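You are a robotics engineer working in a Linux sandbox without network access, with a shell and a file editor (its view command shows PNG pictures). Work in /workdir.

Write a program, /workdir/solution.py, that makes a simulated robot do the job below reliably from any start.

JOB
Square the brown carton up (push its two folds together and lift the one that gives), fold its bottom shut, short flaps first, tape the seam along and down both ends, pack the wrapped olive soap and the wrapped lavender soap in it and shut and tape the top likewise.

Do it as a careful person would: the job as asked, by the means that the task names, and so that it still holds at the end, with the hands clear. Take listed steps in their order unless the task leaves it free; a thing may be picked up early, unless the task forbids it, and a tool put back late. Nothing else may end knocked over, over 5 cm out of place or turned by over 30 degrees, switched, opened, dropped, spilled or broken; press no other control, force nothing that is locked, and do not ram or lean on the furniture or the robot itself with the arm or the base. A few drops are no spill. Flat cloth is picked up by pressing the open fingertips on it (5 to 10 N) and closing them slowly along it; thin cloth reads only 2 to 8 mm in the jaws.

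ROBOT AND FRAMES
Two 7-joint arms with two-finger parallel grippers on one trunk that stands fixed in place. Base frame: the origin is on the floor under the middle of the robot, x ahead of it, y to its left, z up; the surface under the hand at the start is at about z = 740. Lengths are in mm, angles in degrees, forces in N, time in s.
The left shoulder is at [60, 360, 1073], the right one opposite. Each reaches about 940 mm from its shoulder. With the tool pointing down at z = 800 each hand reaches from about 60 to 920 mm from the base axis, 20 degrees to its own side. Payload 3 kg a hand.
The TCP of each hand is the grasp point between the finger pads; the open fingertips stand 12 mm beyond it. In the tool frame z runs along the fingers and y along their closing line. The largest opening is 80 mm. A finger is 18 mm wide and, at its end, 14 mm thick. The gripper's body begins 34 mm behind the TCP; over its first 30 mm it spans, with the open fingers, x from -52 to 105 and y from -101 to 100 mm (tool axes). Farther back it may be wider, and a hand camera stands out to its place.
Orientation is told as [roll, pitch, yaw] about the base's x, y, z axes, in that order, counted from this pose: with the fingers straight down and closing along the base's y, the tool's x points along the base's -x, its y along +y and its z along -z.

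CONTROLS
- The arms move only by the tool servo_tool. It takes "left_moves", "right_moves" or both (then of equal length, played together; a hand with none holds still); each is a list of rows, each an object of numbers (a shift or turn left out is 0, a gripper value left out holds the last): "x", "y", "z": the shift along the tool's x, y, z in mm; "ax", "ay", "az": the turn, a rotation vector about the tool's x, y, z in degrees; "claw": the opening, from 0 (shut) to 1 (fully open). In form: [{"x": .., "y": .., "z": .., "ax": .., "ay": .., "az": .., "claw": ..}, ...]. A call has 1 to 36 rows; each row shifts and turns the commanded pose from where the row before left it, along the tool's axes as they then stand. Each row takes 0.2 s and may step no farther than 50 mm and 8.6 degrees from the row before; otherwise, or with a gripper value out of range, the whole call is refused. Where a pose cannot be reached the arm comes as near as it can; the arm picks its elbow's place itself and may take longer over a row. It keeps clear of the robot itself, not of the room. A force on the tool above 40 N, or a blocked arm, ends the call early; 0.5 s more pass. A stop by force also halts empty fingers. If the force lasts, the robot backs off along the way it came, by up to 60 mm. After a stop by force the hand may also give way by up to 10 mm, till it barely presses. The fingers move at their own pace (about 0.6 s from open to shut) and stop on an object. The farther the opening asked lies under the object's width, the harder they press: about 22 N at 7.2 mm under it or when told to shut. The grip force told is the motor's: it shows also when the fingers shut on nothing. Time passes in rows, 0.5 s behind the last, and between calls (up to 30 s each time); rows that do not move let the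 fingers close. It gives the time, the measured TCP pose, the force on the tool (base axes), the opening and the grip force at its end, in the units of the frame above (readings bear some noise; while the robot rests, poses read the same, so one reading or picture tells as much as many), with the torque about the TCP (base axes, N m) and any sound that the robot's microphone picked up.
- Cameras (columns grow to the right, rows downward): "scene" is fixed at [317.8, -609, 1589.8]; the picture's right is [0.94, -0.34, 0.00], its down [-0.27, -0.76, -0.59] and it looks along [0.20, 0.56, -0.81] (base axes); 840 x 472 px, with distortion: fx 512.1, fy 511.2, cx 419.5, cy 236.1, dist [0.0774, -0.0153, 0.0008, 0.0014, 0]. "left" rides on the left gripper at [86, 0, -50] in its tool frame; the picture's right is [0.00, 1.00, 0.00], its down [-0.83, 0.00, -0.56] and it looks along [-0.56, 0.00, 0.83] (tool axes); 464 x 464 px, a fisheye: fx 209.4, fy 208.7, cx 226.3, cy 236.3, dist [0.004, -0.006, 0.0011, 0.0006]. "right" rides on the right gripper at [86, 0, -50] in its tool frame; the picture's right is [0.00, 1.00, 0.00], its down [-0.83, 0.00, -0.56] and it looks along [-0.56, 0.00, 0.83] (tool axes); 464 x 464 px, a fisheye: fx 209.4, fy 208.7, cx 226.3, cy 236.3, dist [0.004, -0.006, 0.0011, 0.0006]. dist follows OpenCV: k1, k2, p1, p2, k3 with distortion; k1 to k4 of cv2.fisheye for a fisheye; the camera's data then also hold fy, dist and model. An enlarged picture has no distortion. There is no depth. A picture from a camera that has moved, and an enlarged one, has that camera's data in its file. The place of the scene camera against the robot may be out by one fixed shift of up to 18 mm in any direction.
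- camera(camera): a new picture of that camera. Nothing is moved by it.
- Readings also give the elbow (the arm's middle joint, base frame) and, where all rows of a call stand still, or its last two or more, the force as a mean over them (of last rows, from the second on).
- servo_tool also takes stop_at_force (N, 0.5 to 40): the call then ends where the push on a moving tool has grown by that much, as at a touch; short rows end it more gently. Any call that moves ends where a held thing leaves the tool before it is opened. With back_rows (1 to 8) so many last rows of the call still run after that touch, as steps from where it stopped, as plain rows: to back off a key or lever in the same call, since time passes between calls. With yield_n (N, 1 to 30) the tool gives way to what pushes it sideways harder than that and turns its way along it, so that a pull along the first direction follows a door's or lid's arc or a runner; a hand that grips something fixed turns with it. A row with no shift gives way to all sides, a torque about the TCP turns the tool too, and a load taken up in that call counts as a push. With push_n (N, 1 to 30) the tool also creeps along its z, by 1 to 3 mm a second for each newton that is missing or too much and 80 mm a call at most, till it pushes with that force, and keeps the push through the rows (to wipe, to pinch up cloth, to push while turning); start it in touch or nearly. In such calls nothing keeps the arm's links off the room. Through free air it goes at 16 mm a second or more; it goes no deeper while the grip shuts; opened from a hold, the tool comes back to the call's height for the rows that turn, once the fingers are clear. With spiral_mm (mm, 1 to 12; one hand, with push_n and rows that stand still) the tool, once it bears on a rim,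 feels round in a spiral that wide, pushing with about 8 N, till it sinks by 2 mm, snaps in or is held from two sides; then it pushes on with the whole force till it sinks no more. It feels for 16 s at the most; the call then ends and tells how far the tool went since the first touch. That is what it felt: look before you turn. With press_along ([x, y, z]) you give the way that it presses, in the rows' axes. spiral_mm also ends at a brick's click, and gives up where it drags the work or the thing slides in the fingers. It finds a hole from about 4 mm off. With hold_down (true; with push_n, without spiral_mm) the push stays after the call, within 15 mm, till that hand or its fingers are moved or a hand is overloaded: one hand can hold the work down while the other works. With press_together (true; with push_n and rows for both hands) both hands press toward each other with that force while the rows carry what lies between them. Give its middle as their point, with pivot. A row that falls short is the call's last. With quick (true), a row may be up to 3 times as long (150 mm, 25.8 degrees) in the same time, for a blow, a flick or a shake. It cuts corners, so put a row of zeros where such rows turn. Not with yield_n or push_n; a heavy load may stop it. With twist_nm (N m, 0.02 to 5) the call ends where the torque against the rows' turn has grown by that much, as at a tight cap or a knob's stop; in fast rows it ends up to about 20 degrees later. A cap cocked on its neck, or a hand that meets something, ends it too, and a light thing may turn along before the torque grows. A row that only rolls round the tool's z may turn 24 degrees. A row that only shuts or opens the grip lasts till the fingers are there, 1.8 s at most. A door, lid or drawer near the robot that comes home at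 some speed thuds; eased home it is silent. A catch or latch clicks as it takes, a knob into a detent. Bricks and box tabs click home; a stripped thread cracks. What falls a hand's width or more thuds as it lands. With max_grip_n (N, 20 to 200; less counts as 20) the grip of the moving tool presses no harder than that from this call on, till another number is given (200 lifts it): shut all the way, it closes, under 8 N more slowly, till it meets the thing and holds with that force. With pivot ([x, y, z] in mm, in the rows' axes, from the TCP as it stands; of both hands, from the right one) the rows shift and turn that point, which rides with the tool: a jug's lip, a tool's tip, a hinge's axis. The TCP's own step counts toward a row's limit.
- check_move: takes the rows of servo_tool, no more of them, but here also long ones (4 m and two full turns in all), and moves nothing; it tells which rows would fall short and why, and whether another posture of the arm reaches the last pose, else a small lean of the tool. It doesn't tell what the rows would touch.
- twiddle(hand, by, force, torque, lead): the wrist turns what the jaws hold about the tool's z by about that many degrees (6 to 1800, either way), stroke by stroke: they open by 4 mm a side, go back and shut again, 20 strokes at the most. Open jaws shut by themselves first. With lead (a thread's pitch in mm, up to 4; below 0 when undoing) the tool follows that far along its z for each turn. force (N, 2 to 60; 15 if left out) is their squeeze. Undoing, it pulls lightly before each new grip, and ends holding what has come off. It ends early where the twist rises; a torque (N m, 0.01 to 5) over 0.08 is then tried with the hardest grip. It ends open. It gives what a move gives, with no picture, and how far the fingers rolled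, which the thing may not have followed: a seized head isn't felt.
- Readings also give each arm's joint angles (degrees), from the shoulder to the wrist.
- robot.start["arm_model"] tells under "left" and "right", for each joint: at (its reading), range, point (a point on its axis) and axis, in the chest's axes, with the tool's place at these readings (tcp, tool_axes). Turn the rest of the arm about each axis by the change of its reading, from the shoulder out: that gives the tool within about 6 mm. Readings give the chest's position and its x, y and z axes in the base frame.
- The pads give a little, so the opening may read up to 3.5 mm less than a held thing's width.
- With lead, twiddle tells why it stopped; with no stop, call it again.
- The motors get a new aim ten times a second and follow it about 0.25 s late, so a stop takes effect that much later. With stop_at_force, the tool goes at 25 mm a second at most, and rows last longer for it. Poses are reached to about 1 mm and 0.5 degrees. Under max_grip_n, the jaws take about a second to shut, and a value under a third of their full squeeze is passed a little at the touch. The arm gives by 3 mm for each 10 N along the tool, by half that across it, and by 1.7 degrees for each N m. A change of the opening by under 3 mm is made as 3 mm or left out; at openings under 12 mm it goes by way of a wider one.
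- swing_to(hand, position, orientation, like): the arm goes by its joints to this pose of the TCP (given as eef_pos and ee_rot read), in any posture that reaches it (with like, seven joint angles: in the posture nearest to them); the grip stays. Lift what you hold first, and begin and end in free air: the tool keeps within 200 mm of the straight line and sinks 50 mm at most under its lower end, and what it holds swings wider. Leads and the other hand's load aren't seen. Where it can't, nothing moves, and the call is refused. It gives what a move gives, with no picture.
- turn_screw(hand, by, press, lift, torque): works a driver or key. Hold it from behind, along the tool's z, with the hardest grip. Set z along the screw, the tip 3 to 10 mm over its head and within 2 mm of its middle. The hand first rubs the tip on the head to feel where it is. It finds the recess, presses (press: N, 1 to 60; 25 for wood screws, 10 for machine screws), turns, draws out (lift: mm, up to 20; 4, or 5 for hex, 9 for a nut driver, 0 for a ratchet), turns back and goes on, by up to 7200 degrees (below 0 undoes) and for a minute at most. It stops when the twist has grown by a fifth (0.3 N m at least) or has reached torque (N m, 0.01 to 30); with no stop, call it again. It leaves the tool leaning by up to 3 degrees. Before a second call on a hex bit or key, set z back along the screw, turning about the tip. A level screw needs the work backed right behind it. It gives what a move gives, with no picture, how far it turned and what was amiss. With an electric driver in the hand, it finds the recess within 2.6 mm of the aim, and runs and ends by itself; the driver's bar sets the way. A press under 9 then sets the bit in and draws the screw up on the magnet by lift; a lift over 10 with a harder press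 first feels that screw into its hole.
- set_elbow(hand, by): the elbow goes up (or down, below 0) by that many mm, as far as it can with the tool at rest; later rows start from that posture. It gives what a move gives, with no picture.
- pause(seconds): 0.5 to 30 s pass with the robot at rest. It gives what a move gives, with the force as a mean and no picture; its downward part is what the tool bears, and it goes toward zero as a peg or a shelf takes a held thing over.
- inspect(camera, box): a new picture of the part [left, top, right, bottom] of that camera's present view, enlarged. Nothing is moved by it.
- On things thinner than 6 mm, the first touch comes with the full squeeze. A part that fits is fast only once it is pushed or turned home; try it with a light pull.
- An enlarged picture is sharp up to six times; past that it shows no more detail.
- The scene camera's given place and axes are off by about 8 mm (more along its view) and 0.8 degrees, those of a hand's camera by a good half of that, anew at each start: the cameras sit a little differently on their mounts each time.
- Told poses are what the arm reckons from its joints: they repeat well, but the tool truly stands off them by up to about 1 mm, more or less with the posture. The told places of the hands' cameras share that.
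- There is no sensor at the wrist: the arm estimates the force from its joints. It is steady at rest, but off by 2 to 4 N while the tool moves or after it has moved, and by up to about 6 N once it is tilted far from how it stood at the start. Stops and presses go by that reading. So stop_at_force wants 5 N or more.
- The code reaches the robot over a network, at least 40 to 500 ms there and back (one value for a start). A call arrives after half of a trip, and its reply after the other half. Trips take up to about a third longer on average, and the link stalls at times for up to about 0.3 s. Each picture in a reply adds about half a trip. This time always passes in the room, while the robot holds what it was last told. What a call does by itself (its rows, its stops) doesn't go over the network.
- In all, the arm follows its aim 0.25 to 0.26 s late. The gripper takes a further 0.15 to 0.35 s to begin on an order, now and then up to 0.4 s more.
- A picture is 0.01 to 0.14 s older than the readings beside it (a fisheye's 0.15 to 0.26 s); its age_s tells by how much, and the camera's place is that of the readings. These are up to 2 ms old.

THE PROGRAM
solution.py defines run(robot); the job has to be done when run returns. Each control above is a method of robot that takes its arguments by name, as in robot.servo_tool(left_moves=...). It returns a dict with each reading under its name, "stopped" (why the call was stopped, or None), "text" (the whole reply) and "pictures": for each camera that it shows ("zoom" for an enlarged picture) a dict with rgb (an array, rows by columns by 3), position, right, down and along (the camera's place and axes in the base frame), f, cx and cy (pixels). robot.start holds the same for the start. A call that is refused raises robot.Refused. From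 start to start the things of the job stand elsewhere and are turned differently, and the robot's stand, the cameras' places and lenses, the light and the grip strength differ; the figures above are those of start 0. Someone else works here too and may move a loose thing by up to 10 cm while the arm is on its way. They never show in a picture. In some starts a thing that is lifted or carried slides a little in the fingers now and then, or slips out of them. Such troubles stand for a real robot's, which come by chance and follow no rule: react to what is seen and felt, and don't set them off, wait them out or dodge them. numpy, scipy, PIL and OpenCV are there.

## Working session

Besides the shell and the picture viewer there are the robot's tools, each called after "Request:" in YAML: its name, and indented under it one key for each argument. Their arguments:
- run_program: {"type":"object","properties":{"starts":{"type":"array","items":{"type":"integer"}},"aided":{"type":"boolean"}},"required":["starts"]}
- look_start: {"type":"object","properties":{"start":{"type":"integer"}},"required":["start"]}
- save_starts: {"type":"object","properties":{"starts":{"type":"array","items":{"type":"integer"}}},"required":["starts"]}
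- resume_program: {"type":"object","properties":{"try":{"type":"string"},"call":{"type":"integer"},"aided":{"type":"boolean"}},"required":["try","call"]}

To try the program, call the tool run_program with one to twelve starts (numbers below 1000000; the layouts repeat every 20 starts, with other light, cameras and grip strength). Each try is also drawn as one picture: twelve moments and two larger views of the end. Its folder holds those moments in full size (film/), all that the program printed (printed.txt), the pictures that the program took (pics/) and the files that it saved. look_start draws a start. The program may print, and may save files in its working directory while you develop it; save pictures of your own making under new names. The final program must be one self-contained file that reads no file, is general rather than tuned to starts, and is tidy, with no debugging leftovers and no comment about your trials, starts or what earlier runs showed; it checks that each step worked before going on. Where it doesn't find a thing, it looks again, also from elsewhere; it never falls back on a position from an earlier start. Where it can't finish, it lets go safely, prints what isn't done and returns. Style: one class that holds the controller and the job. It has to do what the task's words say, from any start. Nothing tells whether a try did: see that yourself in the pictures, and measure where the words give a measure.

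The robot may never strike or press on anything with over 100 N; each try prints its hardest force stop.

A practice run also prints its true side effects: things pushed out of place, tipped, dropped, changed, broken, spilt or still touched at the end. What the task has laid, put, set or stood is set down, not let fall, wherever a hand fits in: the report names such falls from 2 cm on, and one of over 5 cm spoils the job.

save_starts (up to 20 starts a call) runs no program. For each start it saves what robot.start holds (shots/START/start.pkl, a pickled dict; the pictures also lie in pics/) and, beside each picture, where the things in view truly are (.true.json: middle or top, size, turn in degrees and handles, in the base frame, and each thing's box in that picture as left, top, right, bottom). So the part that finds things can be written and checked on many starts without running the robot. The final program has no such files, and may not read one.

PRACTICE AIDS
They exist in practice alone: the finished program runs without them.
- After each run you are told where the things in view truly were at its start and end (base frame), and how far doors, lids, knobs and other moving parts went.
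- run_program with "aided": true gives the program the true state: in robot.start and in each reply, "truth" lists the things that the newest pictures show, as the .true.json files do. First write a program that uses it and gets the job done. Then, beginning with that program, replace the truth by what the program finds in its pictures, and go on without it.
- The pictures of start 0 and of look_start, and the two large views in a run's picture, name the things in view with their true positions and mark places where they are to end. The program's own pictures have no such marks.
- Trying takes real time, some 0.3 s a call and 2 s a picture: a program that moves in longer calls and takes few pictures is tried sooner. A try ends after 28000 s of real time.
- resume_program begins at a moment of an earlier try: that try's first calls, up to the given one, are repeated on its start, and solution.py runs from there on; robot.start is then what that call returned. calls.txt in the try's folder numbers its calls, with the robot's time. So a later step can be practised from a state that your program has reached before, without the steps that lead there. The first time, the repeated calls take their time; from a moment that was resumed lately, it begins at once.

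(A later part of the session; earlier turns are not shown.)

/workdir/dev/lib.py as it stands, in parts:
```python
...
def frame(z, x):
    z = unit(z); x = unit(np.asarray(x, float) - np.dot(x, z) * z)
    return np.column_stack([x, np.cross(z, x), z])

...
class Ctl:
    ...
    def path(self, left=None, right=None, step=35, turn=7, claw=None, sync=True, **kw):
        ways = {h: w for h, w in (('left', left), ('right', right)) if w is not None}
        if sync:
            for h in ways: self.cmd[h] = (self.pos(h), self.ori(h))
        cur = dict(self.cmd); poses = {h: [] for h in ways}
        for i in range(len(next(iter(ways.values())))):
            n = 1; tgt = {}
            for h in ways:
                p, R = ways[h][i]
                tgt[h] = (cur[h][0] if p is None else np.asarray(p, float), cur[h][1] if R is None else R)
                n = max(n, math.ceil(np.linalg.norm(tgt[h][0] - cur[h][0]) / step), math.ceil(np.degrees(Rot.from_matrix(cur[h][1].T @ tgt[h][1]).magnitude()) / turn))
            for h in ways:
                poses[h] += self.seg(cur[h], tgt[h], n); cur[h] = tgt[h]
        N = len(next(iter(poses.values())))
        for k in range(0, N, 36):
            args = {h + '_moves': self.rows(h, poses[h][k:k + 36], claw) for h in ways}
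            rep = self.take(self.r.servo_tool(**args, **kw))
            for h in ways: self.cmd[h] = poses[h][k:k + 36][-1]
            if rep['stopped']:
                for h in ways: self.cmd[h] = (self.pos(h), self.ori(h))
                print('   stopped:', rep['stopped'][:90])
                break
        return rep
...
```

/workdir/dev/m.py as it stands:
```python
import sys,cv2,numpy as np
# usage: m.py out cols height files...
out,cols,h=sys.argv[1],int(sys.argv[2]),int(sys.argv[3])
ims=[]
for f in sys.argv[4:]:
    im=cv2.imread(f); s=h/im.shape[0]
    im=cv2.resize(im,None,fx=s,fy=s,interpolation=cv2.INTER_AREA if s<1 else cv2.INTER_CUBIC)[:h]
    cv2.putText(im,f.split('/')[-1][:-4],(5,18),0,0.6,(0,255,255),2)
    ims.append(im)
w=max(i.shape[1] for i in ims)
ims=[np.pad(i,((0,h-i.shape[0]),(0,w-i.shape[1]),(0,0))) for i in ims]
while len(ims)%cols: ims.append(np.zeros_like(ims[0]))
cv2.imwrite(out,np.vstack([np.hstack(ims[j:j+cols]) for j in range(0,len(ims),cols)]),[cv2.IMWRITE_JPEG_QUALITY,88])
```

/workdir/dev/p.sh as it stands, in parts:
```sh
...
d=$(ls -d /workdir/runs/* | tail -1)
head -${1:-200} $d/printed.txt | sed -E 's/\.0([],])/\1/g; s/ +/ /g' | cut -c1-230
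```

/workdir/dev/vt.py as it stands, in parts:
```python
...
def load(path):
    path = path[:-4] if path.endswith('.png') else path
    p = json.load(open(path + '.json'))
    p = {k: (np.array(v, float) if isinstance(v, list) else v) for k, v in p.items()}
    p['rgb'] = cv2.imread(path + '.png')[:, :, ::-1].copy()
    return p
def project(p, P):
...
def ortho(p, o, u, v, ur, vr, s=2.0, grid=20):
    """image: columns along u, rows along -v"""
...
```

```bash
cd /workdir; for r in 007; do echo "#### $r"; sed -n '/^def run/,$p' runs/${r}_start3/solution.py; sed -E 's/\.0([],])/\1/g; s/ +/ /g' runs/${r}_start3/printed.txt | cut -c1-150 | head -14; done; python3 dev/m.py tmp/a.jpg 4 400 shots/1/pics/000_left.png shots/1/pics/000_right.png shots/14/pics/000_left.png shots/14/pics/000_right.png shots/19/pics/000_left.png shots/19/pics/000_right.png shots/9/pics/000_left.png shots/9/pics/000_right.png
```

```text
#### 007
def run(robot):
    c = Ctl(robot)
    C = A(635, -75, 740); e = A(0, -1, 0); n = A(1, 0, 0)
    RL = frame(-Z + e * math.tan(math.radians(5)), -e)
    RR = frame(-Z + e * math.tan(math.radians(15)), e)
    c.path(left=[tip(C - e * 130 + Z * 120, RL)], right=[tip(C + e * 280 + Z * 120, RR)])
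    c.path(left=[tip(C - e * 130 + Z * 10, RL)], right=[tip(C + e * 280 + Z * 10, RR)], step=20)
    c.path(left=[tip(C - e * 130 + Z * 0.3, RL), tip(C - e * 121 + Z * 0.3, RL)], right=[tip(C + e * 280 + Z * 4, RR), tip(C + e * 272 + Z * 4, RR)], step=3, sync=False); c.show()
    for k in range(11):
        r = c.path(right=[(c.pos('right') - e * 2, None)], left=[(c.pos('left') + e * 2, None)], step=1)
        print(k, c.pos('left'), c.pos('right'), c.force('left'), c.force('right'), c.s['left_ee_rot'], c.s['right_ee_rot'])
        if k < 3: continue
        T = c.st(f'k {k}', 'left')
        if r['stopped'] or T['brown carton back wall']['now'] < 170: break
[7.7] l p [634.4 46.7 752.8] r [ -0.2 -5.2 -89.9] F [-0.3 0.8 0.7] T [-0.09, -0.14, 0.16] w 80.0 q [ 15. 47. 14. 102. -10. 31. -57.] 
[7.7] r p [ 635. -343.8 756.3] r [ 0.1 15. 89.9] F [ 0.7 0. -0.7] T [-0.07, 0.08, -0.14] w 80.0 q [ 5. 37. -2. 117. -28. 30. -61.] 
0 [634.8 46.3 752.8] [ 635.1 -342.5 756.6] [-0.5 3.2 0.8] [ 0.6 -3.1 -0.1] [-0.2, -5.1, -89.9] [0.1, 15, 89.9]
1 [634.7 46.3 752.9] [ 635. -342.4 756.5] [-1. 8.3 1.9] [ 0.8 -6.6 0. ] [-0.2, -4.9, -89.9] [0.1, 15.1, 89.9]
2 [635. 46.2 752.9] [ 635.2 -342.3 756.5] [-1.5 10.9 2.4] [ 0.1 -10.7 0.4] [-0.2, -4.8, -90] [0.1, 15.2, 89.9]
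3 [635.4 45.9 753. ] [ 635.2 -342.3 756.5] [-2.1 15.2 3.2] [ 0.2 -13.5 0.6] [-0.2, -4.7, -90] [0.1, 15.2, 89.8]
[13] k 3: C [636, -74, 742] yaw -90.0 tilt 0 in [591, -74, 818] walls R2 B178 L2 | bottom l0 r-0 f0 b0 | top l0 r-0 f0 b0 | F [-2.1 15.2 3.2] [ 0.2 -1
4 [636.1 46. 752.9] [ 634.9 -342.2 756.5] [-2.2 19.1 2.9] [ 0.9 -18.6 1.3] [-0.3, -4.5, -90.1] [0.1, 15.3, 89.7]
[14] k 4: C [636, -74, 742] yaw -90.0 tilt 0 in [592, -74, 818] walls R2 B178 L2 | bottom l0 r-0 f0 b0 | top l0 r-0 f0 b0 | F [-2.2 19.1 2.9] [ 0.9 -1
5 [636.4 45.9 752.9] [ 634.8 -342.2 756.5] [-3.7 22.4 4.2] [ 0.2 -22.3 1.4] [-0.3, -4.4, -90.2] [0.1, 15.4, 89.6]
[16] k 5: C [637, -74, 742] yaw -90.0 tilt 0 in [592, -74, 818] walls R2 B178 L2 | bottom l0 r-0 f0 b0 | top l0 r-0 f0 b0 | F [-3.7 22.4 4.2] [ 0.2 -2
6 [636.6 45.8 752.9] [ 634.9 -342.2 756.5] [-3.9 26.1 4.7] [ 0.4 -24.9 2. ] [-0.3, -4.3, -90.2] [0.1, 15.5, 89.6]
[18] k 6: C [637, -74, 742] yaw -90.0 tilt 0 in [592, -74, 818] walls R2 B178 L2 | bottom l0 r-0 f0 b0 | top l0 r-0 f0 b0 | F [-3.9 26.1 4.7] [ 0.4 -2
7 [637. 45.6 753.2] [ 634.9 -342.2 756.5] [-3.9 30.4 5.3] [ 0.9 -30.2 2. ] [-0.3, -4.2, -90.3] [0.1, 15.6, 89.6]
```

View /workdir/tmp/a.jpg

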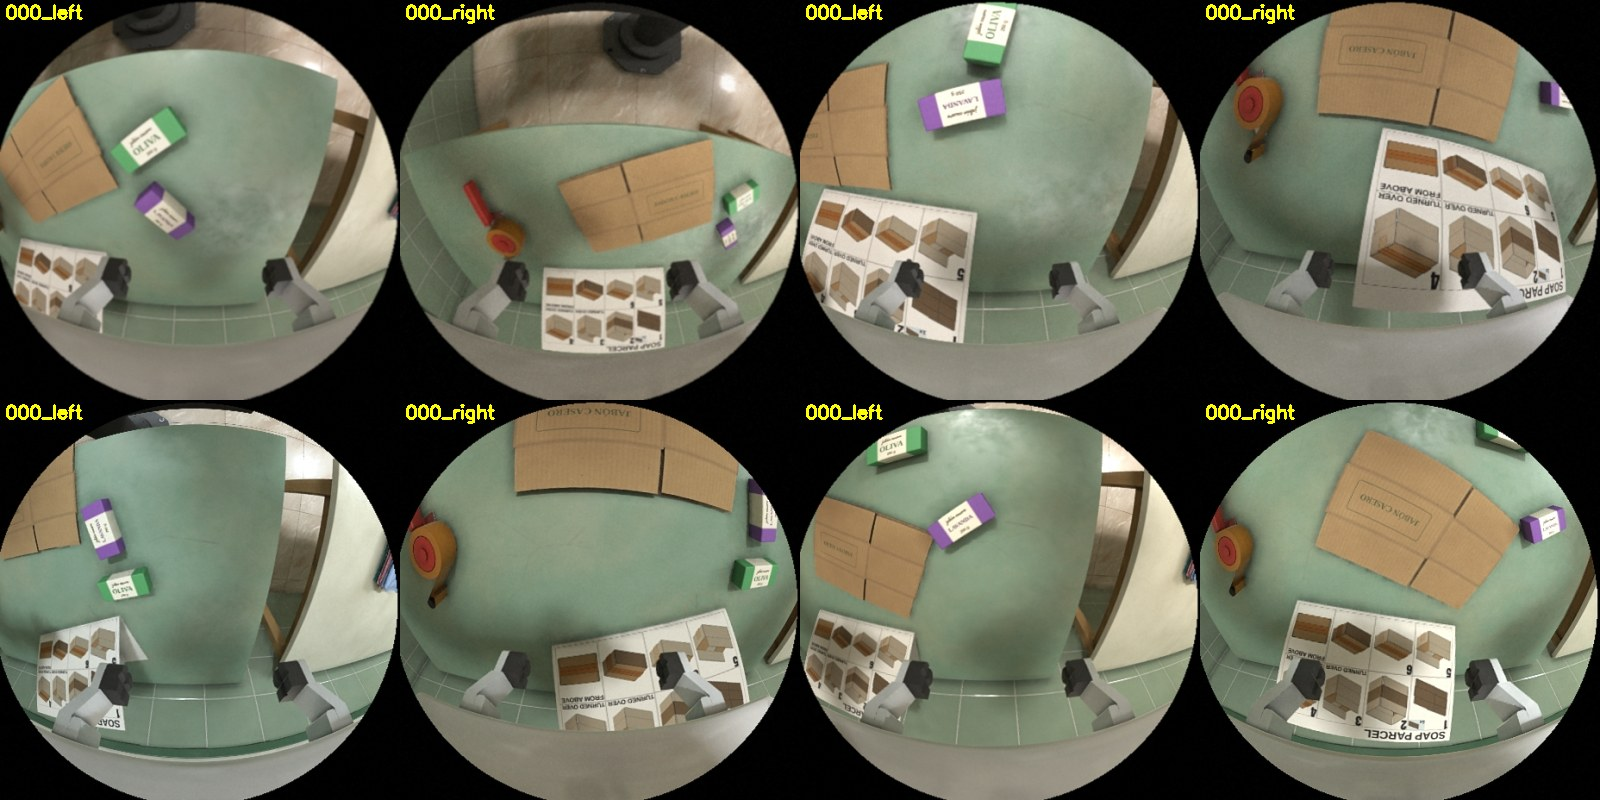

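```bash
cd /workdir; ls runs/015_start3/pics | head -8; cat > tmp/col.py <<'E'
import sys, json, numpy as np, cv2
sys.path.insert(0,'dev'); from vt import *
np.set_printoptions(precision=2, suppress=True, linewidth=170)
def truth(s):
    T={}
    for c in ('scene','left','right'):
        for x in json.load(open(f'shots/{s}/pics/000_{c}.true.json'))['things']: T[x['name']]=x
    return T
res={}
for s in range(20):
    T=truth(s)
    for c in ('left','right'):
        p=load(f'shots/{s}/pics/000_{c}.png'); im=cv2.GaussianBlur(p['rgb'].astype(np.float32),(0,0),1)+2
        ch=np.dstack([np.log(im[...,0]/im[...,1]),np.log(im[...,2]/im[...,1]),np.log(im[...,1])])
        m=np.zeros(im.shape[:2],bool); m[40:280,80:390]=1
        g=ch[m]; g=g[(g[:,0]<-0.08)&(g[:,0]>-0.6)]; t=np.median(g,0)
        res.setdefault('table',[]).append(t)
        def at(name,P):
            u=project(p,P)
            if np.hypot(u[0]-229,u[1]-234)<205 and u[1]<290: res.setdefault(name,[]).append(ch[int(u[1]),int(u[0])]-t)
        res.setdefault('hand',[]).append(ch[440,229]-t)
        for n,x in T.items():
            if 'soap' in n and 'centre' in x:
                d=np.array([np.cos(np.radians(x['yaw'])),np.sin(np.radians(x['yaw'])),0])
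                for k in (-50,50): at(n,np.array(x['centre'])+d*k+[0,0,20])
                at('band',np.array(x['centre'])+d*28+[0,0,20])
            if n in('brown carton back top flap','brown carton left bottom flap','brown carton back bottom flap'): at('carton',x['centre'])
            if n=='red tape gun':
                at('handle',np.array(x['handles'][0])+[0,0,12]); at('roll',np.array(x['centre'])+[36*0.985-10*.17,36*.17+10+45,21])
for k,v in res.items():
    v=np.array(v); print(k,len(v)); print(np.percentile(v,[0,10,50,90,100],axis=0).T)
E
python3 tmp/col.py; cat shots/1/pics/000_left.json
```

```text
093_scene.json
093_scene.png
102_scene.json
102_scene.png
106_scene.json
106_scene.png
table 40
[[-0.3  -0.14 -0.12 -0.1  -0.09]
 [-0.41 -0.22 -0.18 -0.15 -0.11]
 [ 4.68  4.84  5.    5.1   5.22]]
hand 40
[[ 0.13  0.14  0.15  0.19  0.41]
 [ 0.    0.04  0.07  0.11  0.29]
 [-0.37 -0.25 -0.12  0.01  0.25]]
wrapped lavender soap 69
[[ 0.12  0.35  0.49  0.55  0.77]
 [ 0.18  0.49  0.69  0.75  0.92]
 [-1.03 -0.77 -0.47 -0.29 -0.12]]
band 61
[[-0.36  0.02  0.16  0.32  0.47]
 [-0.24 -0.02  0.09  0.31  0.63]
 [-0.69 -0.12  0.34  0.49  0.72]]
wrapped olive soap 52
[[-0.46 -0.42 -0.37 -0.24  0.04]
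 [-0.33 -0.29 -0.26 -0.16  0.08]
 [-0.26 -0.02  0.12  0.22  0.49]]
carton 78
[[ 0.31  0.32  0.34  0.38  0.59]
 [-0.27 -0.23 -0.18 -0.16  0.03]
 [-0.72 -0.42 -0.14  0.01  0.17]]
handle 12
[[ 0.46  0.82  1.07  1.14  1.15]
 [-0.09 -0.08 -0.04  0.    0.04]
 [-1.28 -1.21 -1.11 -0.86 -0.68]]
roll 16
[[ 0.52  0.53  0.56  0.61  0.64]
 [-0.71 -0.69 -0.6  -0.52 -0.42]
 [-0.87 -0.84 -0.65 -0.42 -0.33]]
{"position": [514.7, 230.8, 1049.0], "right": [-0.0015, 1.0, -0.0006], "down": [0.8265, 0.0016, 0.5628], "along": [0.5628, 0.0003, -0.8265], "f": 209.4, "cx": 226.3, "cy": 236.3, "fy": 208.7, "dist": [0.004, -0.006, 0.0011, 0.0006], "model": "fisheye", "age_s": 0.204}
```

```bash
cd /workdir; python3 - <<'E'
import json,glob,pickle,numpy as np
np.set_printoptions(precision=1, suppress=True, linewidth=170)
for s in range(20):
    st=pickle.load(open(f'shots/{s}/start.pkl','rb'))
    z=set()
    for c in ('scene','left','right'):
        for x in json.load(open(f'shots/{s}/pics/000_{c}.true.json'))['things']:
            if 'soap' in x['name'] and 'foot_top_z' in x: z.add(x['foot_top_z'][0])
    print(s,z,st['left_eef_pos'],st['right_eef_pos'],st['chest position'],np.round(st['left_ee_rot']),np.round(st['right_ee_rot']))
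print([k for k in st], [k for k in st['pictures']['left']])
E
python3 - <<'E'
import sys; sys.path.insert(0,'/workdir/dev'); from vt import *
p=load('/workdir/shots/14/pics/000_left.png'); q=load('/workdir/shots/14/pics/000_right.png')
T={x['name']:x for c in ('left','right') for x in json.load(open(f'/workdir/shots/14/pics/000_{c}.true.json'))['things']}
ims=[]
def fr(y): y=np.radians(y); return np.array([np.cos(y),np.sin(y),0]),np.array([-np.sin(y),np.cos(y),0])
x=T['wrapped lavender soap']; u,v=fr(x['yaw']); ims.append(ortho(p,np.array(x['centre'])+[0,0,20],u,v,(-80,80),(-70,70),3))
x=T['brown carton']; u,v=fr(x['yaw']); ims.append(ortho(q,np.array(x['centre'])+[0,0,9],u,v,(-130,290),(-140,140),1.5))
cv2.imwrite('/workdir/tmp/a.jpg',np.hstack([i[:420] for i in ims]))
E
```

```text
0 {740.0} [631.4, 204.9, 1001.1] [550.6, -237.5, 1024.8] [-0.0, 0.2, 1072.9] [0. 0. 0.] [0. 0. 0.]
1 {740.0} [601.2, 229.2, 997.1] [459.4, -264.1, 1056.1] [-0.2, -0.1, 1073.0] [0. 0. 0.] [ 0. -0.  0.]
2 {740.0} [500.7, 165.3, 983.3] [523.5, -228.3, 1055.0] [0.1, -0.0, 1073.1] [0. 0. 0.] [0. 0. 0.]
3 {740.0} [496.3, 259.9, 1021.6] [575.9, -186.8, 1071.5] [-0.0, -0.0, 1073.1] [-0.  0.  0.] [-0.  0.  0.]
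4 {740.0} [647.2, 183.6, 988.9] [472.2, -347.6, 1031.6] [-0.1, 0.0, 1072.8] [0. 0. 0.] [0. 0. 0.]
5 {740.0} [508.9, 404.6, 975.3] [636.9, -129.8, 994.8] [-0.1, -0.1, 1072.9] [0. 0. 0.] [0. 0. 0.]
6 {740.0} [594.9, 298.2, 1073.1] [671.1, -164.1, 1015.7] [-0.3, 0.0, 1073.0] [0. 0. 0.] [0. 0. 0.]
7 {740.0} [518.5, 183.3, 1023.5] [458.9, -276.3, 985.8] [-0.0, -0.1, 1072.9] [0. 0. 0.] [0. 0. 0.]
8 {740.0} [480.0, 65.7, 1033.4] [495.7, -360.2, 1030.7] [0.1, 0.0, 1073.0] [0. 0. 0.] [0. 0. 0.]
9 {740.0} [516.3, 275.6, 1056.8] [546.1, -121.5, 1051.1] [-0.0, 0.1, 1073.0] [0. 0. 0.] [0. 0. 0.]
10 {740.0} [686.5, 116.8, 986.7] [538.7, -362.6, 1016.1] [0.2, -0.0, 1073.1] [0. 0. 0.] [0. 0. 0.]
11 {740.0} [504.4, 287.0, 1040.8] [606.0, -201.9, 1080.6] [-0.0, -0.1, 1072.9] [0. 0. 0.] [0. 0. 0.]
12 {740.0} [478.7, 78.4, 1051.3] [569.0, -404.8, 1005.3] [0.1, 0.0, 1073.1] [0. 0. 0.] [ 0. -0.  0.]
13 {740.0} [589.1, 322.1, 1062.8] [577.2, -158.9, 1035.3] [0.2, 0.0, 1073.0] [0. 0. 0.] [0. 0. 0.]
14 {740.0} [556.6, 183.7, 986.0] [641.0, -234.0, 1035.6] [0.2, -0.1, 1073.0] [0. 0. 0.] [0. 0. 0.]
15 {740.0} [531.3, 111.4, 1018.9] [486.2, -314.1, 993.4] [0.0, -0.1, 1072.9] [ 0. -0.  0.] [0. 0. 0.]
16 {740.0} [545.5, 239.1, 1034.3] [449.0, -283.4, 1027.2] [-0.0, -0.1, 1072.9] [0. 0. 0.] [0. 0. 0.]
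17 {740.0} [614.3, 274.8, 1054.9] [615.5, -290.8, 1060.1] [0.2, 0.1, 1072.9] [0. 0. 0.] [0. 0. 0.]
18 {740.0} [407.5, 46.7, 1070.1] [500.5, -384.7, 983.5] [0.1, -0.1, 1073.2] [ 0. -0. -0.] [0. 0. 0.]
19 {740.0} [473.3, 365.7, 1070.6] [563.3, -146.5, 974.0] [0.0, 0.1, 1072.9] [ 0.  0. -0.] [0. 0. 0.]
['stopped', 'text', 'clock', 'left_eef_pos', 'left_ee_rot', 'left_wrist_force', 'left_torque', 'left_width', 'left_grip_force', 'left_joint angles', 'left_elbow', 'right_eef_pos', 'right_ee_rot', 'right_wrist_force', 'right_torque', 'right_width', 'right_grip_force', 'right_joint angles', 'right_elbow', 'chest position', 'chest axes', 'pictures', 'arm_model'] ['position', 'right', 'down', 'along', 'f', 'cx', 'cy', 'fy', 'dist', 'model', 'age_s', 'rgb']
```

View /workdir/tmp/a.jpg

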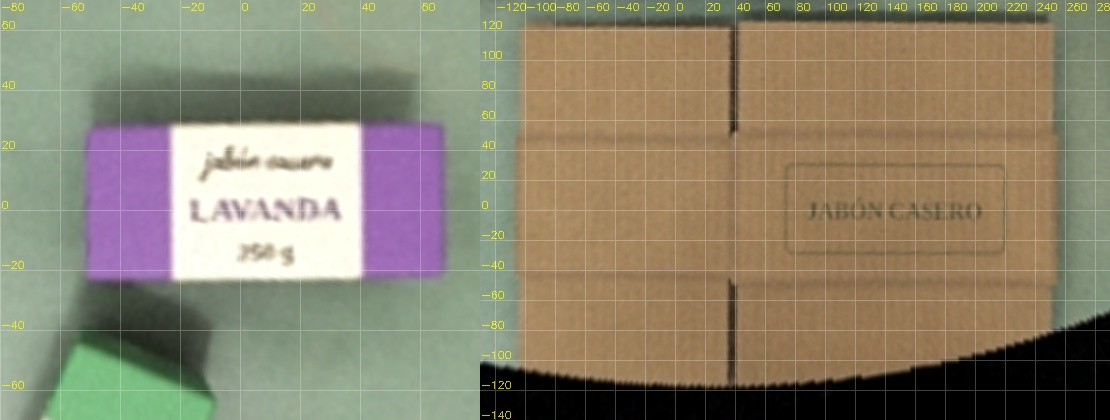

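```bash
cd /workdir; mkdir -p src; python3 -c "import cv2; print(cv2.__version__, cv2.SIFT_create)"; cat > src/a_head.py <<'E'
"""Square up a flat carton, shut and tape its bottom, pack two soaps, shut and tape its top.

Lengths are in mm, angles in degrees, forces in N. A pose is a pair (position, rotation matrix).
A thing's place is (x, y, yaw). The hand cameras do all the seeing.
"""
import itertools
import math

import cv2
import numpy as np
from scipy.optimize import least_squares, minimize
from scipy.spatial.transform import Rotation

X, Y, Z = np.eye(3)
TOOL_DOWN = np.diag([-1.0, 1.0, -1.0])
HANDS = {'left': 1, 'right': -1}
TABLE = 740.0
FINGERTIP = (0, 0, 12)

# The carton: outer half length and half width, crease to crease height, length of a flap.
HALF_LENGTH, HALF_WIDTH, HEIGHT, FLAP = 113.0, 78.0, 101.0, 76.0
LONG_WALL, END_WALL = 220.0, 150.0
SOAP = (120.0, 52.0, 40.0)

# Colours as (log red/green, log blue/green), counted from those of the table top.
COLOURS = {'table': (0.0, 0.0), 'grey': (0.15, 0.14), 'floor': (0.26, 0.04), 'card': (0.34, -0.18),
           'olive': (-0.37, -0.26), 'lavender': (0.49, 0.69), 'red': (1.05, -0.04), 'roll': (0.58, -0.6)}
CELL = 4.0
MAP_X, MAP_Y = np.arange(120, 1000, CELL), np.arange(-950, 750, CELL)


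def vec(*values):
    return np.array(values, float)


def unit(v):
    return np.asarray(v, float) / np.linalg.norm(v)


def rot(axis, degrees):
    return Rotation.from_rotvec(unit(axis) * math.radians(degrees)).as_matrix()


def sin(degrees):
    return math.sin(math.radians(degrees))


def cos(degrees):
    return math.cos(math.radians(degrees))


def wrap(angle, period=360):
    return (angle + period / 2) % period - period / 2


def heading(v):
    return math.degrees(math.atan2(v[1], v[0]))


def angle_between(a, b):
    return math.degrees(Rotation.from_matrix(a.T @ b).magnitude())


def axes(z, x):
    """The rotation with this z axis and an x axis as near as can be to the one given."""
    z = unit(z)
    x = unit(x - np.dot(x, z) * z)
    return np.column_stack([x, np.cross(z, x), z])


def down(yaw):
    return rot(Z, yaw) @ TOOL_DOWN


def leaning(hand, degrees):
    """Fingers closing along x, the camera on the hand's own side, the wrist leaning out to that side."""
    return rot(X, -HANDS[hand] * degrees) @ down(-90 * HANDS[hand])


def tip(point, rotation, offset=FINGERTIP):
    """The pose that puts this point of the tool on that point of the room."""
    return point - rotation @ vec(*offset), rotation


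def placed(place, points, z=TABLE):
    """Points given in a thing's own frame, in the base frame."""
    c, s = cos(place[2]), sin(place[2])
    return np.asarray(points, float) @ vec((c, s, 0), (-s, c, 0), (0, 0, 1)) + vec(place[0], place[1], z)


def block(xs, ys, zs):
    return vec(*itertools.product(xs, ys, zs))


def disc(x, y, radius, zs):
    return vec(*((x + radius * cos(a), y + radius * sin(a), z) for a in range(0, 360, 15) for z in zs))


def flat_shape(place):
    """The flat carton about its middle; x runs from the fold of the lower layer to the one that lifts."""
    return [placed(place, block((-186, 186), (-51, 51), (1, 10))),
            placed(place, block((-182, 182), (-126, 126), (2, 11)))]


def tube_shape(place):
    """The carton lying on a long wall, about that wall's middle; place[3] is the end walls' angle."""
    x, z = END_WALL * cos(place[3]), 6 + END_WALL * sin(place[3])
    corners = ((-HALF_LENGTH, 0), (HALF_LENGTH, 0), (x - HALF_LENGTH, z), (x + HALF_LENGTH, z))
    return [placed(place, [(a, y, b) for a, b in corners for y in (-125, 125)])]


def standing_shape(place, rim, long_angle, short_angle):
    """The standing carton, x along its seam, with the upper flaps folded inward by these angles."""
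    parts = [block((-HALF_LENGTH, HALF_LENGTH), (-HALF_WIDTH, HALF_WIDTH), (TABLE - rim, 1))]
    for side in (-1, 1):
        parts.append(vec(*((x, side * (HALF_WIDTH - 1 - r * sin(long_angle)), r * cos(long_angle))
                           for x in (-107, 107) for r in (0, FLAP))))
        parts.append(vec(*((side * (HALF_LENGTH - 1 - r * sin(short_angle)), y, r * cos(short_angle) - 4)
                           for y in (-72, 72) for r in (0, FLAP))))
    return [placed(place, part, rim) for part in parts]


def soap_shape(place, width=SOAP[1], height=SOAP[2], foot=TABLE):
    """The two coloured ends of a soap's wrapper."""
    return [placed(place, block((side * 32, side * SOAP[0] / 2), (-width / 2, width / 2), (0, height)), foot)
            for side in (-1, 1)]


def gun_shape(place):
    """The tape gun's roll, hub and handle."""
    return [placed(place, disc(36, 10, 52.5, (2, 50))), placed(place, disc(36, 10, 30, (50, 57))),
            placed(place, block((-153, -27), (-28, -6), (17, 41)))]


def pixels(view, points):
    """Where points of the room fall in a fisheye picture."""
    local = (np.asarray(points, float) - view['position']) @ view['axes']
    r = np.hypot(local[..., 0], local[..., 1]) + 1e-9
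    t = np.arctan2(r, local[..., 2])
    k = view['dist']
    gain = t * (1 + t ** 2 * (k[0] + t ** 2 * (k[1] + t ** 2 * (k[2] + t ** 2 * k[3])))) / r
    return local[..., :2] * gain[..., None] * view['focal'] + view['centre']


def sample(view, points, layer):
    """A layer of the picture at a grid of points, and which of them the picture shows."""
    uv = pixels(view, points).astype(np.float32)
    shown = (np.linalg.norm(uv - view['centre'], axis=-1) < 218) & (uv[..., 1] < view['centre'][1] + 52)
    return cv2.remap(view[layer], uv[..., 0], uv[..., 1], cv2.INTER_LINEAR), shown


def likeness(chroma, names):
    """From -1 to 1: how much nearer each pixel is to one of these colours than to any other."""
    gaps = {name: np.linalg.norm(chroma - vec(*colour), axis=-1) for name, colour in COLOURS.items()}
    own = np.min([gaps[name] for name in names], axis=0)
    other = np.min([gap for name, gap in gaps.items() if name not in names], axis=0)
    return np.clip((other - own) / 0.15, -1, 1)


def map_points(z):
    return np.stack(np.broadcast_arrays(MAP_X[:, None], MAP_Y[None, :], float(z)), axis=-1)


def cells(points):
    """Points of the room as (column, row) of the table's map."""
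    points = np.asarray(points, float)
    return np.rint(np.stack([points[..., 1] - MAP_Y[0], points[..., 0] - MAP_X[0]], -1) / CELL).astype(np.int32)


def blobs(mask):
    """The connected patches of a mask over the map, largest first, each as an array of (x, y)."""
    count, labels, stats, _ = cv2.connectedComponentsWithStats(mask.astype(np.uint8))
    order = sorted(range(1, count), key=lambda k: -stats[k, cv2.CC_STAT_AREA])[:6]
    return [np.argwhere(labels == k) * CELL + (MAP_X[0], MAP_Y[0]) for k in order]


def long_axis(points):
    """The place of the smallest rectangle round these points, its length and its width."""
    (x, y), (a, b), turn = cv2.minAreaRect(points.astype(np.float32))
    return vec(x, y, turn if a > b else turn + 90), max(a, b), min(a, b)


E
cat > src/b_ctl.py <<'E'
class Packer:
    """Drives the two arms and does the job; a step that cannot be done raises RuntimeError."""

    def __init__(self, robot):
        self.robot = robot
        self.state = dict(robot.start)
        self.aim = {hand: self.pose(hand) for hand in HANDS}
        self.heard = set()
        self.mount = {hand: np.zeros(6) for hand in HANDS}
        self.table_colour = {}
        self.ground = self.obstacles = self.spot = None
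        self.carton = self.gun = self.gun_home = None
        self.soaps = {}
        self.rim = TABLE + FLAP + HEIGHT

    # ---- moving ----

    def call(self, control, **arguments):
        reply = getattr(self.robot, control)(**arguments)
        self.state.update(reply)
        for line in reply['text'].splitlines():
            if 'heard' in line:
                self.heard.update(sound for sound in ('rip', 'snap', 'thud') if sound in line)
        dbg_reply(self, control, reply)  #D
        return reply

    def pose(self, hand):
        turn = Rotation.from_euler('xyz', self.state[hand + '_ee_rot'], degrees=True).as_matrix()
        return vec(*self.state[hand + '_eef_pos']), turn @ TOOL_DOWN

    def force(self, hand):
        return vec(*self.state[hand + '_wrist_force'])

    def width(self, hand):
        return self.state[hand + '_width']

    def move(self, left=None, right=None, step=35, loaded=False, opening=None, **options):
        """Take one hand or both through lists of poses; tells whether they got through unstopped.

        The arms give under load, so a loaded move goes on from the last aim and not from the measured pose.
        """
        ways = {hand: way for hand, way in (('left', left), ('right', right)) if way}
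        if not loaded:
            self.aim.update({hand: self.pose(hand) for hand in ways})
        tracks = {hand: [self.aim[hand]] for hand in ways}
        for goals in zip(*ways.values()):
            legs = [(track, *track[-1], *goal) for track, goal in zip(tracks.values(), goals)]
            count = max(math.ceil(max(np.linalg.norm(q - p) / step, angle_between(a, b) / 7, 1))
                        for _, p, a, q, b in legs)
            for track, p, a, q, b in legs:
                turn = Rotation.from_matrix(a.T @ b).as_rotvec()
                track += [(p + (q - p) * k / count, a @ Rotation.from_rotvec(turn * k / count).as_matrix())
                          for k in range(1, count + 1)]
        for first in range(0, len(next(iter(tracks.values()))) - 1, 36):
            parts = {hand: track[first:first + 37] for hand, track in tracks.items()}
            moves = {hand + '_moves': self.rows(part, opening) for hand, part in parts.items()}
            if self.call('servo_tool', **moves, **options)['stopped']:
                self.aim.update({hand: self.pose(hand) for hand in ways})
                return False
            self.aim.update({hand: part[-1] for hand, part in parts.items()})
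        return True

    @staticmethod
    def rows(track, opening):
        rows = []
        for (p, a), (q, b) in zip(track, track[1:]):
            steps = (*a.T @ (q - p), *Rotation.from_matrix(a.T @ b).as_rotvec(degrees=True))
            rows.append(dict(zip(('x', 'y', 'z', 'ax', 'ay', 'az'), map(float, steps))))
            if opening is not None:
                rows[-1]['claw'] = opening / 80
        return rows

    def go(self, hand, *way, **options):
        return self.move(**{hand: way}, **options)

    def both(self, pairs, **options):
        return self.move(left=[pair[0] for pair in pairs], right=[pair[1] for pair in pairs], **options)

    def shifted(self, hand, *shift):
        position, rotation = self.pose(hand)
        return position + vec(*shift), rotation

    def jaws(self, opening, *hands):
        self.call('servo_tool', **{hand + '_moves': [{'claw': opening / 80}, {}, {}] for hand in hands})

    @staticmethod
    def need(condition, trouble):
        if not condition:
            raise RuntimeError(trouble)

    # ---- seeing ----

    def look(self, *hands):
        """A view from each of these hands' cameras, taken at rest."""
        self.call('pause', seconds=0.5)
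        return [self.view(hand, self.call('camera', camera=hand)['pictures'][hand]) for hand in hands]

    def view(self, hand, picture):
        smooth = cv2.GaussianBlur(picture['rgb'].astype(np.float32), (0, 0), 0.7) + 2
        chroma = np.log(smooth[..., ::2] / smooth[..., 1:2])
        if hand not in self.table_colour:
            middle = chroma[40:280, 80:390].reshape(-1, 2)
            colour = np.median(middle[middle[:, 0] < -0.06], axis=0)
            for _ in range(4):
                colour = np.median(middle[np.linalg.norm(middle - colour, axis=1) < 0.1], axis=0)
            self.table_colour[hand] = colour
        told = np.column_stack([picture['right'], picture['down'], picture['along']])
        view = {'hand': hand, 'told': (vec(*picture['position']), Rotation.from_matrix(told).as_matrix()),
                'focal': vec(picture['f'], picture['fy']), 'centre': vec(picture['cx'], picture['cy']),
                'dist': vec(*picture['dist']), 'chroma': chroma - self.table_colour[hand],
                'grey': cv2.cvtColor(picture['rgb'], cv2.COLOR_RGB2GRAY)}
        return self.mounted(view, self.mount[hand])

    @staticmethod
    def mounted(view, error):
        """The view with its camera shifted and turned on its mount by this much."""
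        position, told = view['told']
        turn = Rotation.from_rotvec(np.radians(error[3:])).as_matrix()
        return dict(view, position=position + told @ error[:3], axes=told @ turn)

    def calibrate(self, views):
        """Find how each camera sits on its mount: rays to the same detail in two views must meet."""
        sift, found = cv2.SIFT_create(1500, contrastThreshold=0.02, enable_precise_upscale=True), []
        for view in views:
            mask = np.zeros_like(view['grey'])
            cv2.circle(mask, tuple(int(c) for c in view['centre']), 210, 255, -1)
            mask[int(view['centre'][1]) + 50:] = 0
            points, marks = sift.detectAndCompute(view['grey'], mask)
            flat = (vec(*(point.pt for point in points)) - view['centre']) / view['focal']
            flat = cv2.fisheye.undistortPoints(flat[:, None], np.eye(3), view['dist'])[:, 0]
            rays = np.column_stack([flat, np.ones(len(flat))])
            found.append((rays / np.linalg.norm(rays, axis=1, keepdims=True), marks))
        pairs = []
        for i, j in itertools.combinations(range(len(views)), 2):
            good = [(a.queryIdx, a.trainIdx) for a, b in cv2.BFMatcher().knnMatch(found[i][1], found[j][1], k=2)
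                    if a.distance < 0.75 * b.distance]
            if good:
                pairs.append((i, j, found[i][0][[a for a, _ in good]], found[j][0][[b for _, b in good]]))

        def misses(errors):
            cameras = [self.mounted(view, errors[:6] if view['hand'] == 'left' else errors[6:]) for view in views]
            result = []
            for i, j, first, second in pairs:
                a, b = first @ cameras[i]['axes'].T, second @ cameras[j]['axes'].T
                base = unit(cameras[j]['position'] - cameras[i]['position'])
                across_a, across_b = np.cross(base, a), np.cross(base, b)
                result.append(210 * np.sum(across_a * b, 1) / np.sqrt(np.sum(across_a ** 2 + across_b ** 2, 1)))
            return np.concatenate(result)

        errors, spread = np.zeros(12), np.tile([4, 4, 4, 0.4, 0.4, 0.4], 2)
        for limit in (7, 1.5, 0.8):
            keep = np.abs(misses(errors)) < limit
            errors = least_squares(lambda e: np.concatenate([misses(e)[keep], 0.5 * e / spread]), errors,
                                   loss='soft_l1', f_scale=0.3, x_scale=spread).x
        print('calib', keep.sum(), len(keep), np.std(misses(errors)[keep]).round(2), errors.round(2).tolist())  #D
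        self.need(keep.sum() > 40, 'the cameras see too little detail to be calibrated')
        self.mount = {'left': errors[:6], 'right': errors[6:]}
        return [self.mounted(view, self.mount[view['hand']]) for view in views]

    @staticmethod
    def fit(views, colours, shape, guess, steps):
        """Move a shape (convex parts) till its outline best covers these colours in the views.

        Gives its parameters and a grade up to 1: the share of it that has the colour, less that of its surround.
        """
        guess, steps, frames = vec(*guess), vec(*steps), []
        corners = np.vstack(shape(guess))
        middle = (corners.min(0) + corners.max(0)) / 2
        radius = np.linalg.norm(corners - middle, axis=1).max() + 3 * steps[0]
        for view in views:
            facing = axes(middle - view['position'], view['axes'][:, 0])
            focal = 170 * np.linalg.norm(middle - view['position']) / radius
            grid = (np.arange(400) - 200) / focal
            rays = np.stack(np.broadcast_arrays(grid[None, :], grid[:, None], 1.0), -1) @ facing.T
            chroma, shown = sample(view, view['position'] + rays, 'chroma')
            frames.append((view['position'], facing, focal, (likeness(chroma, colours) * shown).astype(np.float32)))

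        def outlines(values):
            parts = shape(values)
            for position, facing, focal, weight in frames:
                mask = np.zeros(weight.shape, np.uint8)
                for part in parts:
                    local = (part - position) @ facing
                    uv = local[:, :2] / np.maximum(local[:, 2:], 10) * focal + 200
                    cv2.fillConvexPoly(mask, cv2.convexHull(np.rint(uv * 16).astype(np.int32)), 1, shift=4)
                yield mask, weight

        def cost(values):
            return -sum(float(weight[mask > 0].sum()) for mask, weight in outlines(values))

        for scale in (1, 0.4, 0.15):
            simplex = np.vstack([guess, guess + np.diag(steps * scale)])
            guess = minimize(cost, guess, method='Nelder-Mead',
                             options={'initial_simplex': simplex, 'xatol': 0.1, 'fatol': 1e9}).x
        inside, around = [], []
        for mask, weight in outlines(guess):
            inside.append(weight[(mask > 0) & (weight != 0)] > 0)
            around.append(weight[(cv2.dilate(mask, np.ones((21, 21))) > cv2.dilate(mask, np.ones((7, 7))))] > 0)
        inside, around = np.concatenate(inside), np.concatenate(around)
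        return guess, inside.mean() - around.mean() if len(inside) > 500 else 0.0

    @staticmethod
    def plan(views, colours, z):
        """For each cell of the map, at height z: how many views show these colours there, and how many see it."""
        hits = seen = 0
        for view in views:
            chroma, shown = sample(view, map_points(z), 'chroma')
            hits, seen = hits + (shown & (likeness(chroma, colours) > 0)), seen + shown
        return hits, seen

    def patches(self, views, colours, z, bridge=1):
        """The patches that have these colours at height z in most of the views that see them."""
        hits, seen = self.plan(views, colours, z)
        mask = cv2.morphologyEx((hits > 0.6 * seen).astype(np.uint8), cv2.MORPH_OPEN, np.ones((2, 2)))
        return blobs(cv2.morphologyEx(mask, cv2.MORPH_CLOSE, np.ones((bridge, bridge))))

    def find_flat(self, views):
        """The flat carton's place; the slots between its upper flaps tell its two folds apart."""
        for patch in self.patches(views, ['card'], TABLE + 10, bridge=4)[:2]:
            guess, length, width = long_axis(patch)
            if length < 250 or width < 150:
                continue
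            place, grade = self.fit(views, ['card'], flat_shape, guess, (12, 12, 5))
            if grade > 0.7:
                strip = np.stack(np.meshgrid(np.arange(-60, 61), np.r_[-115:-60, 60:115], [10]), -1)[:, :, 0]
                shade = 0
                for view in views:
                    grey, shown = sample(view, placed(place, strip), 'grey')
                    shade = shade + (grey * shown).sum(0) / np.maximum(shown.sum(0), 1) * shown.all(1).mean()
                return place + vec(0, 0, 0 if shade[15:36].min() < shade[85:106].min() else 180)
        return None

    def find_soap(self, views, name):
        """A soap's place on the table and the height that it lies with."""
        ends = self.patches(views, [name], TABLE + 30)
        for pair in itertools.combinations([end for end in ends[:4] if len(end) > 12], 2):
            a, b = (end.mean(0) for end in pair)
            if 70 < np.linalg.norm(a - b) < 115:
                guess, fits = (*(a + b) / 2, heading(a - b)), []
                for width, height, bonus in ((SOAP[1], SOAP[2], 0.03), (SOAP[2], SOAP[1], 0)):
                    place, grade = self.fit(views, [name], lambda p: soap_shape(p, width, height), guess, (6, 6, 6))
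                    fits.append((grade + bonus, height, place))
                grade, height, place = max(fits, key=lambda f: f[:2])
                print(f'  {name} grades', [round(f[0], 2) for f in fits])  #D
                if grade > 0.6:
                    return vec(*place, height)
        return None

    def find_gun(self, views):
        """The tape gun's place: its red handle points at the roll."""
        for roll in self.patches(views, ['roll', 'red'], TABLE + 40, bridge=3)[:3]:
            guess, length, _ = long_axis(roll)
            if length > 90:
                fits = [self.fit(views, ['roll', 'red'], gun_shape, (*placed((*guess[:2], yaw), (30, 0, 0))[:2], yaw),
                                 (12, 12, 8)) for yaw in (guess[2], guess[2] + 180)]
                place, grade = max(fits, key=lambda f: f[1])
                print('  gun grades', [round(f[1], 2) for f in fits])  #D
                if grade > 0.6:
                    return vec(*place[:2], wrap(place[2]))
        return None

E
cat > dev/dbg.py <<'E'


import json as _json
np.set_printoptions(precision=1, suppress=True, linewidth=200)
TRUTH = {}
CALLS = [0]


def dbg_reply(c, control, reply):
    CALLS[0] += 1
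    for ln in reply.get('text', '').split('\n'):
        if ln and not ln.startswith(('clock', 'left_', 'right_', 'chest', 'left joints', 'right joints', 'stopped', 'taken', 'stops so far')) and 'times; it has' not in ln and 'rip' not in ln:
            print('   >>', CALLS[0], ln[:160])
    if reply.get('stopped'): print('   STOP', CALLS[0], reply['stopped'][:100])
    t = reply.get('truth')
    if t and control == 'camera':
        for x in (t['things'] if isinstance(t, dict) else t): TRUTH[x['name']] = x


def dbg_true(name):
    x = TRUTH.get(name)
    return None if x is None else vec(*x['centre'][:2], x['yaw'])


def dbg(c, tag, cam=None):
    s = f"[{CALLS[0]}|{c.state['clock']:.0f}s] {tag}"
    if cam and 'truth' in c.robot.start:
        TRUTH.clear(); c.call('camera', camera=cam); T = TRUTH
        g = lambda n: T.get('brown carton ' + n, {}).get('now', float('nan'))
        k = T.get('brown carton', {})
        s += f" C {k.get('centre')} y{k.get('yaw')} t{k.get('tilt')} W{g('right wall'):.0f}"
        for e in ('bottom', 'top'):
            s += f" {e[0]}:" + ','.join(f"{g(w + ' ' + e + ' flap'):.0f}" for w in ('left', 'right', 'front', 'back'))
    print(s, 'FL', c.force('left').round(), 'FR', c.force('right').round())


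def dbg_q(c, tag):
    print(tag, *[f"{h[0]} {c.pose(h)[0].round()} q{np.round(c.state[h + '_joint angles']).astype(int)}" for h in HANDS])


def dbg_save(c, stage):
    d = {}
    for k, v in c.__dict__.items():
        if k in ('robot', 'state', 'heard'): continue
        d[k] = v
    import pickle
    pickle.dump(d, open(f'state_{stage}_{CALLS[0]}.pkl', 'wb'))
    print(f'== {stage} at call {CALLS[0]}')
E
cat > tmp/t1.py <<'E'
import sys, pickle, json, time
exec(open('src/a_head.py').read() + open('src/b_ctl.py').read() + open('dev/dbg.py').read())
class Fake: pass
for s in map(int, sys.argv[1:]):
    r = Fake(); r.start = pickle.load(open(f'shots/{s}/start.pkl', 'rb'))
    for cam in ('scene','left','right'):
        for x in json.load(open(f'shots/{s}/pics/000_{cam}.true.json'))['things']: TRUTH[x['name']] = x
    c = Packer(r); t0 = time.time()
    V = [c.view(h, r.start['pictures'][h]) for h in HANDS]
    f = c.find_flat(V); t = dbg_true('brown carton'); t[:2] = placed(t, (75, 0, 0))[:2]
    print(s, 'flat', None if f is None else wrap(f - t), end=' ')
    for n in ('olive', 'lavender'):
        f = c.find_soap(V, n); t = dbg_true(f'wrapped {n} soap')
        print(None if f is None else (wrap(f[:3] - t, 180), f[3]), end=' ')
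    f = c.find_gun(V); t = dbg_true('red tape gun')
    print('gun', None if f is None or t is None else f - t, round(time.time() - t0, 1)); TRUTH.clear()
E
python3 tmp/t1.py 1 3 14 19 | tr -d '\n' | sed 's/  */ /g; s/\([0-9]\+\) flat/\n\1 flat/g'
```

```text
4.12.0 <built-in function SIFT_create>

1 flat [-1.9 -0.6 -0.1] olive grades [np.float64(0.71), np.float64(0.55)](array([-3. , 2.3, 0.1]), np.float64(40.0)) None gun grades [np.float64(0.95), np.float64(0.37)]gun None 0.
93 flat [ 2.1 -2.3 0.5] olive grades [np.float64(0.65), np.float64(0.53)](array([ 0.9, -0.5, 1.3]), np.float64(40.0)) lavender grades [np.float64(0.61), np.float64(0.55)](array([ 6.8, -1.7, -1.4]), np.float64(40.0)) gun grades [np.float64(0.85), np.float64(0.33)]gun [-1.2 4. -3.6] 1.
114 flat [-1.5 -7.9 0.2] None lavender grades [np.float64(0.75), np.float64(0.64)](array([ 3.4, -7.5, -0.4]), np.float64(40.0)) gun grades [np.float64(0.74), np.float64(0.93)]gun None 0.
919 flat [-1.9 -8.8 1.2] olive grades [np.float64(0.71), np.float64(0.54)](array([-3. , -3.4, -0.3]), np.float64(40.0)) lavender grades [np.float64(0.81), np.float64(0.79)](array([-5.7, -4.2, 0.8]), np.float64(40.0)) gun grades [np.float64(0.76), np.float64(0.94)]gun [ -2.8 21.8 -33. ] 1.1
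```

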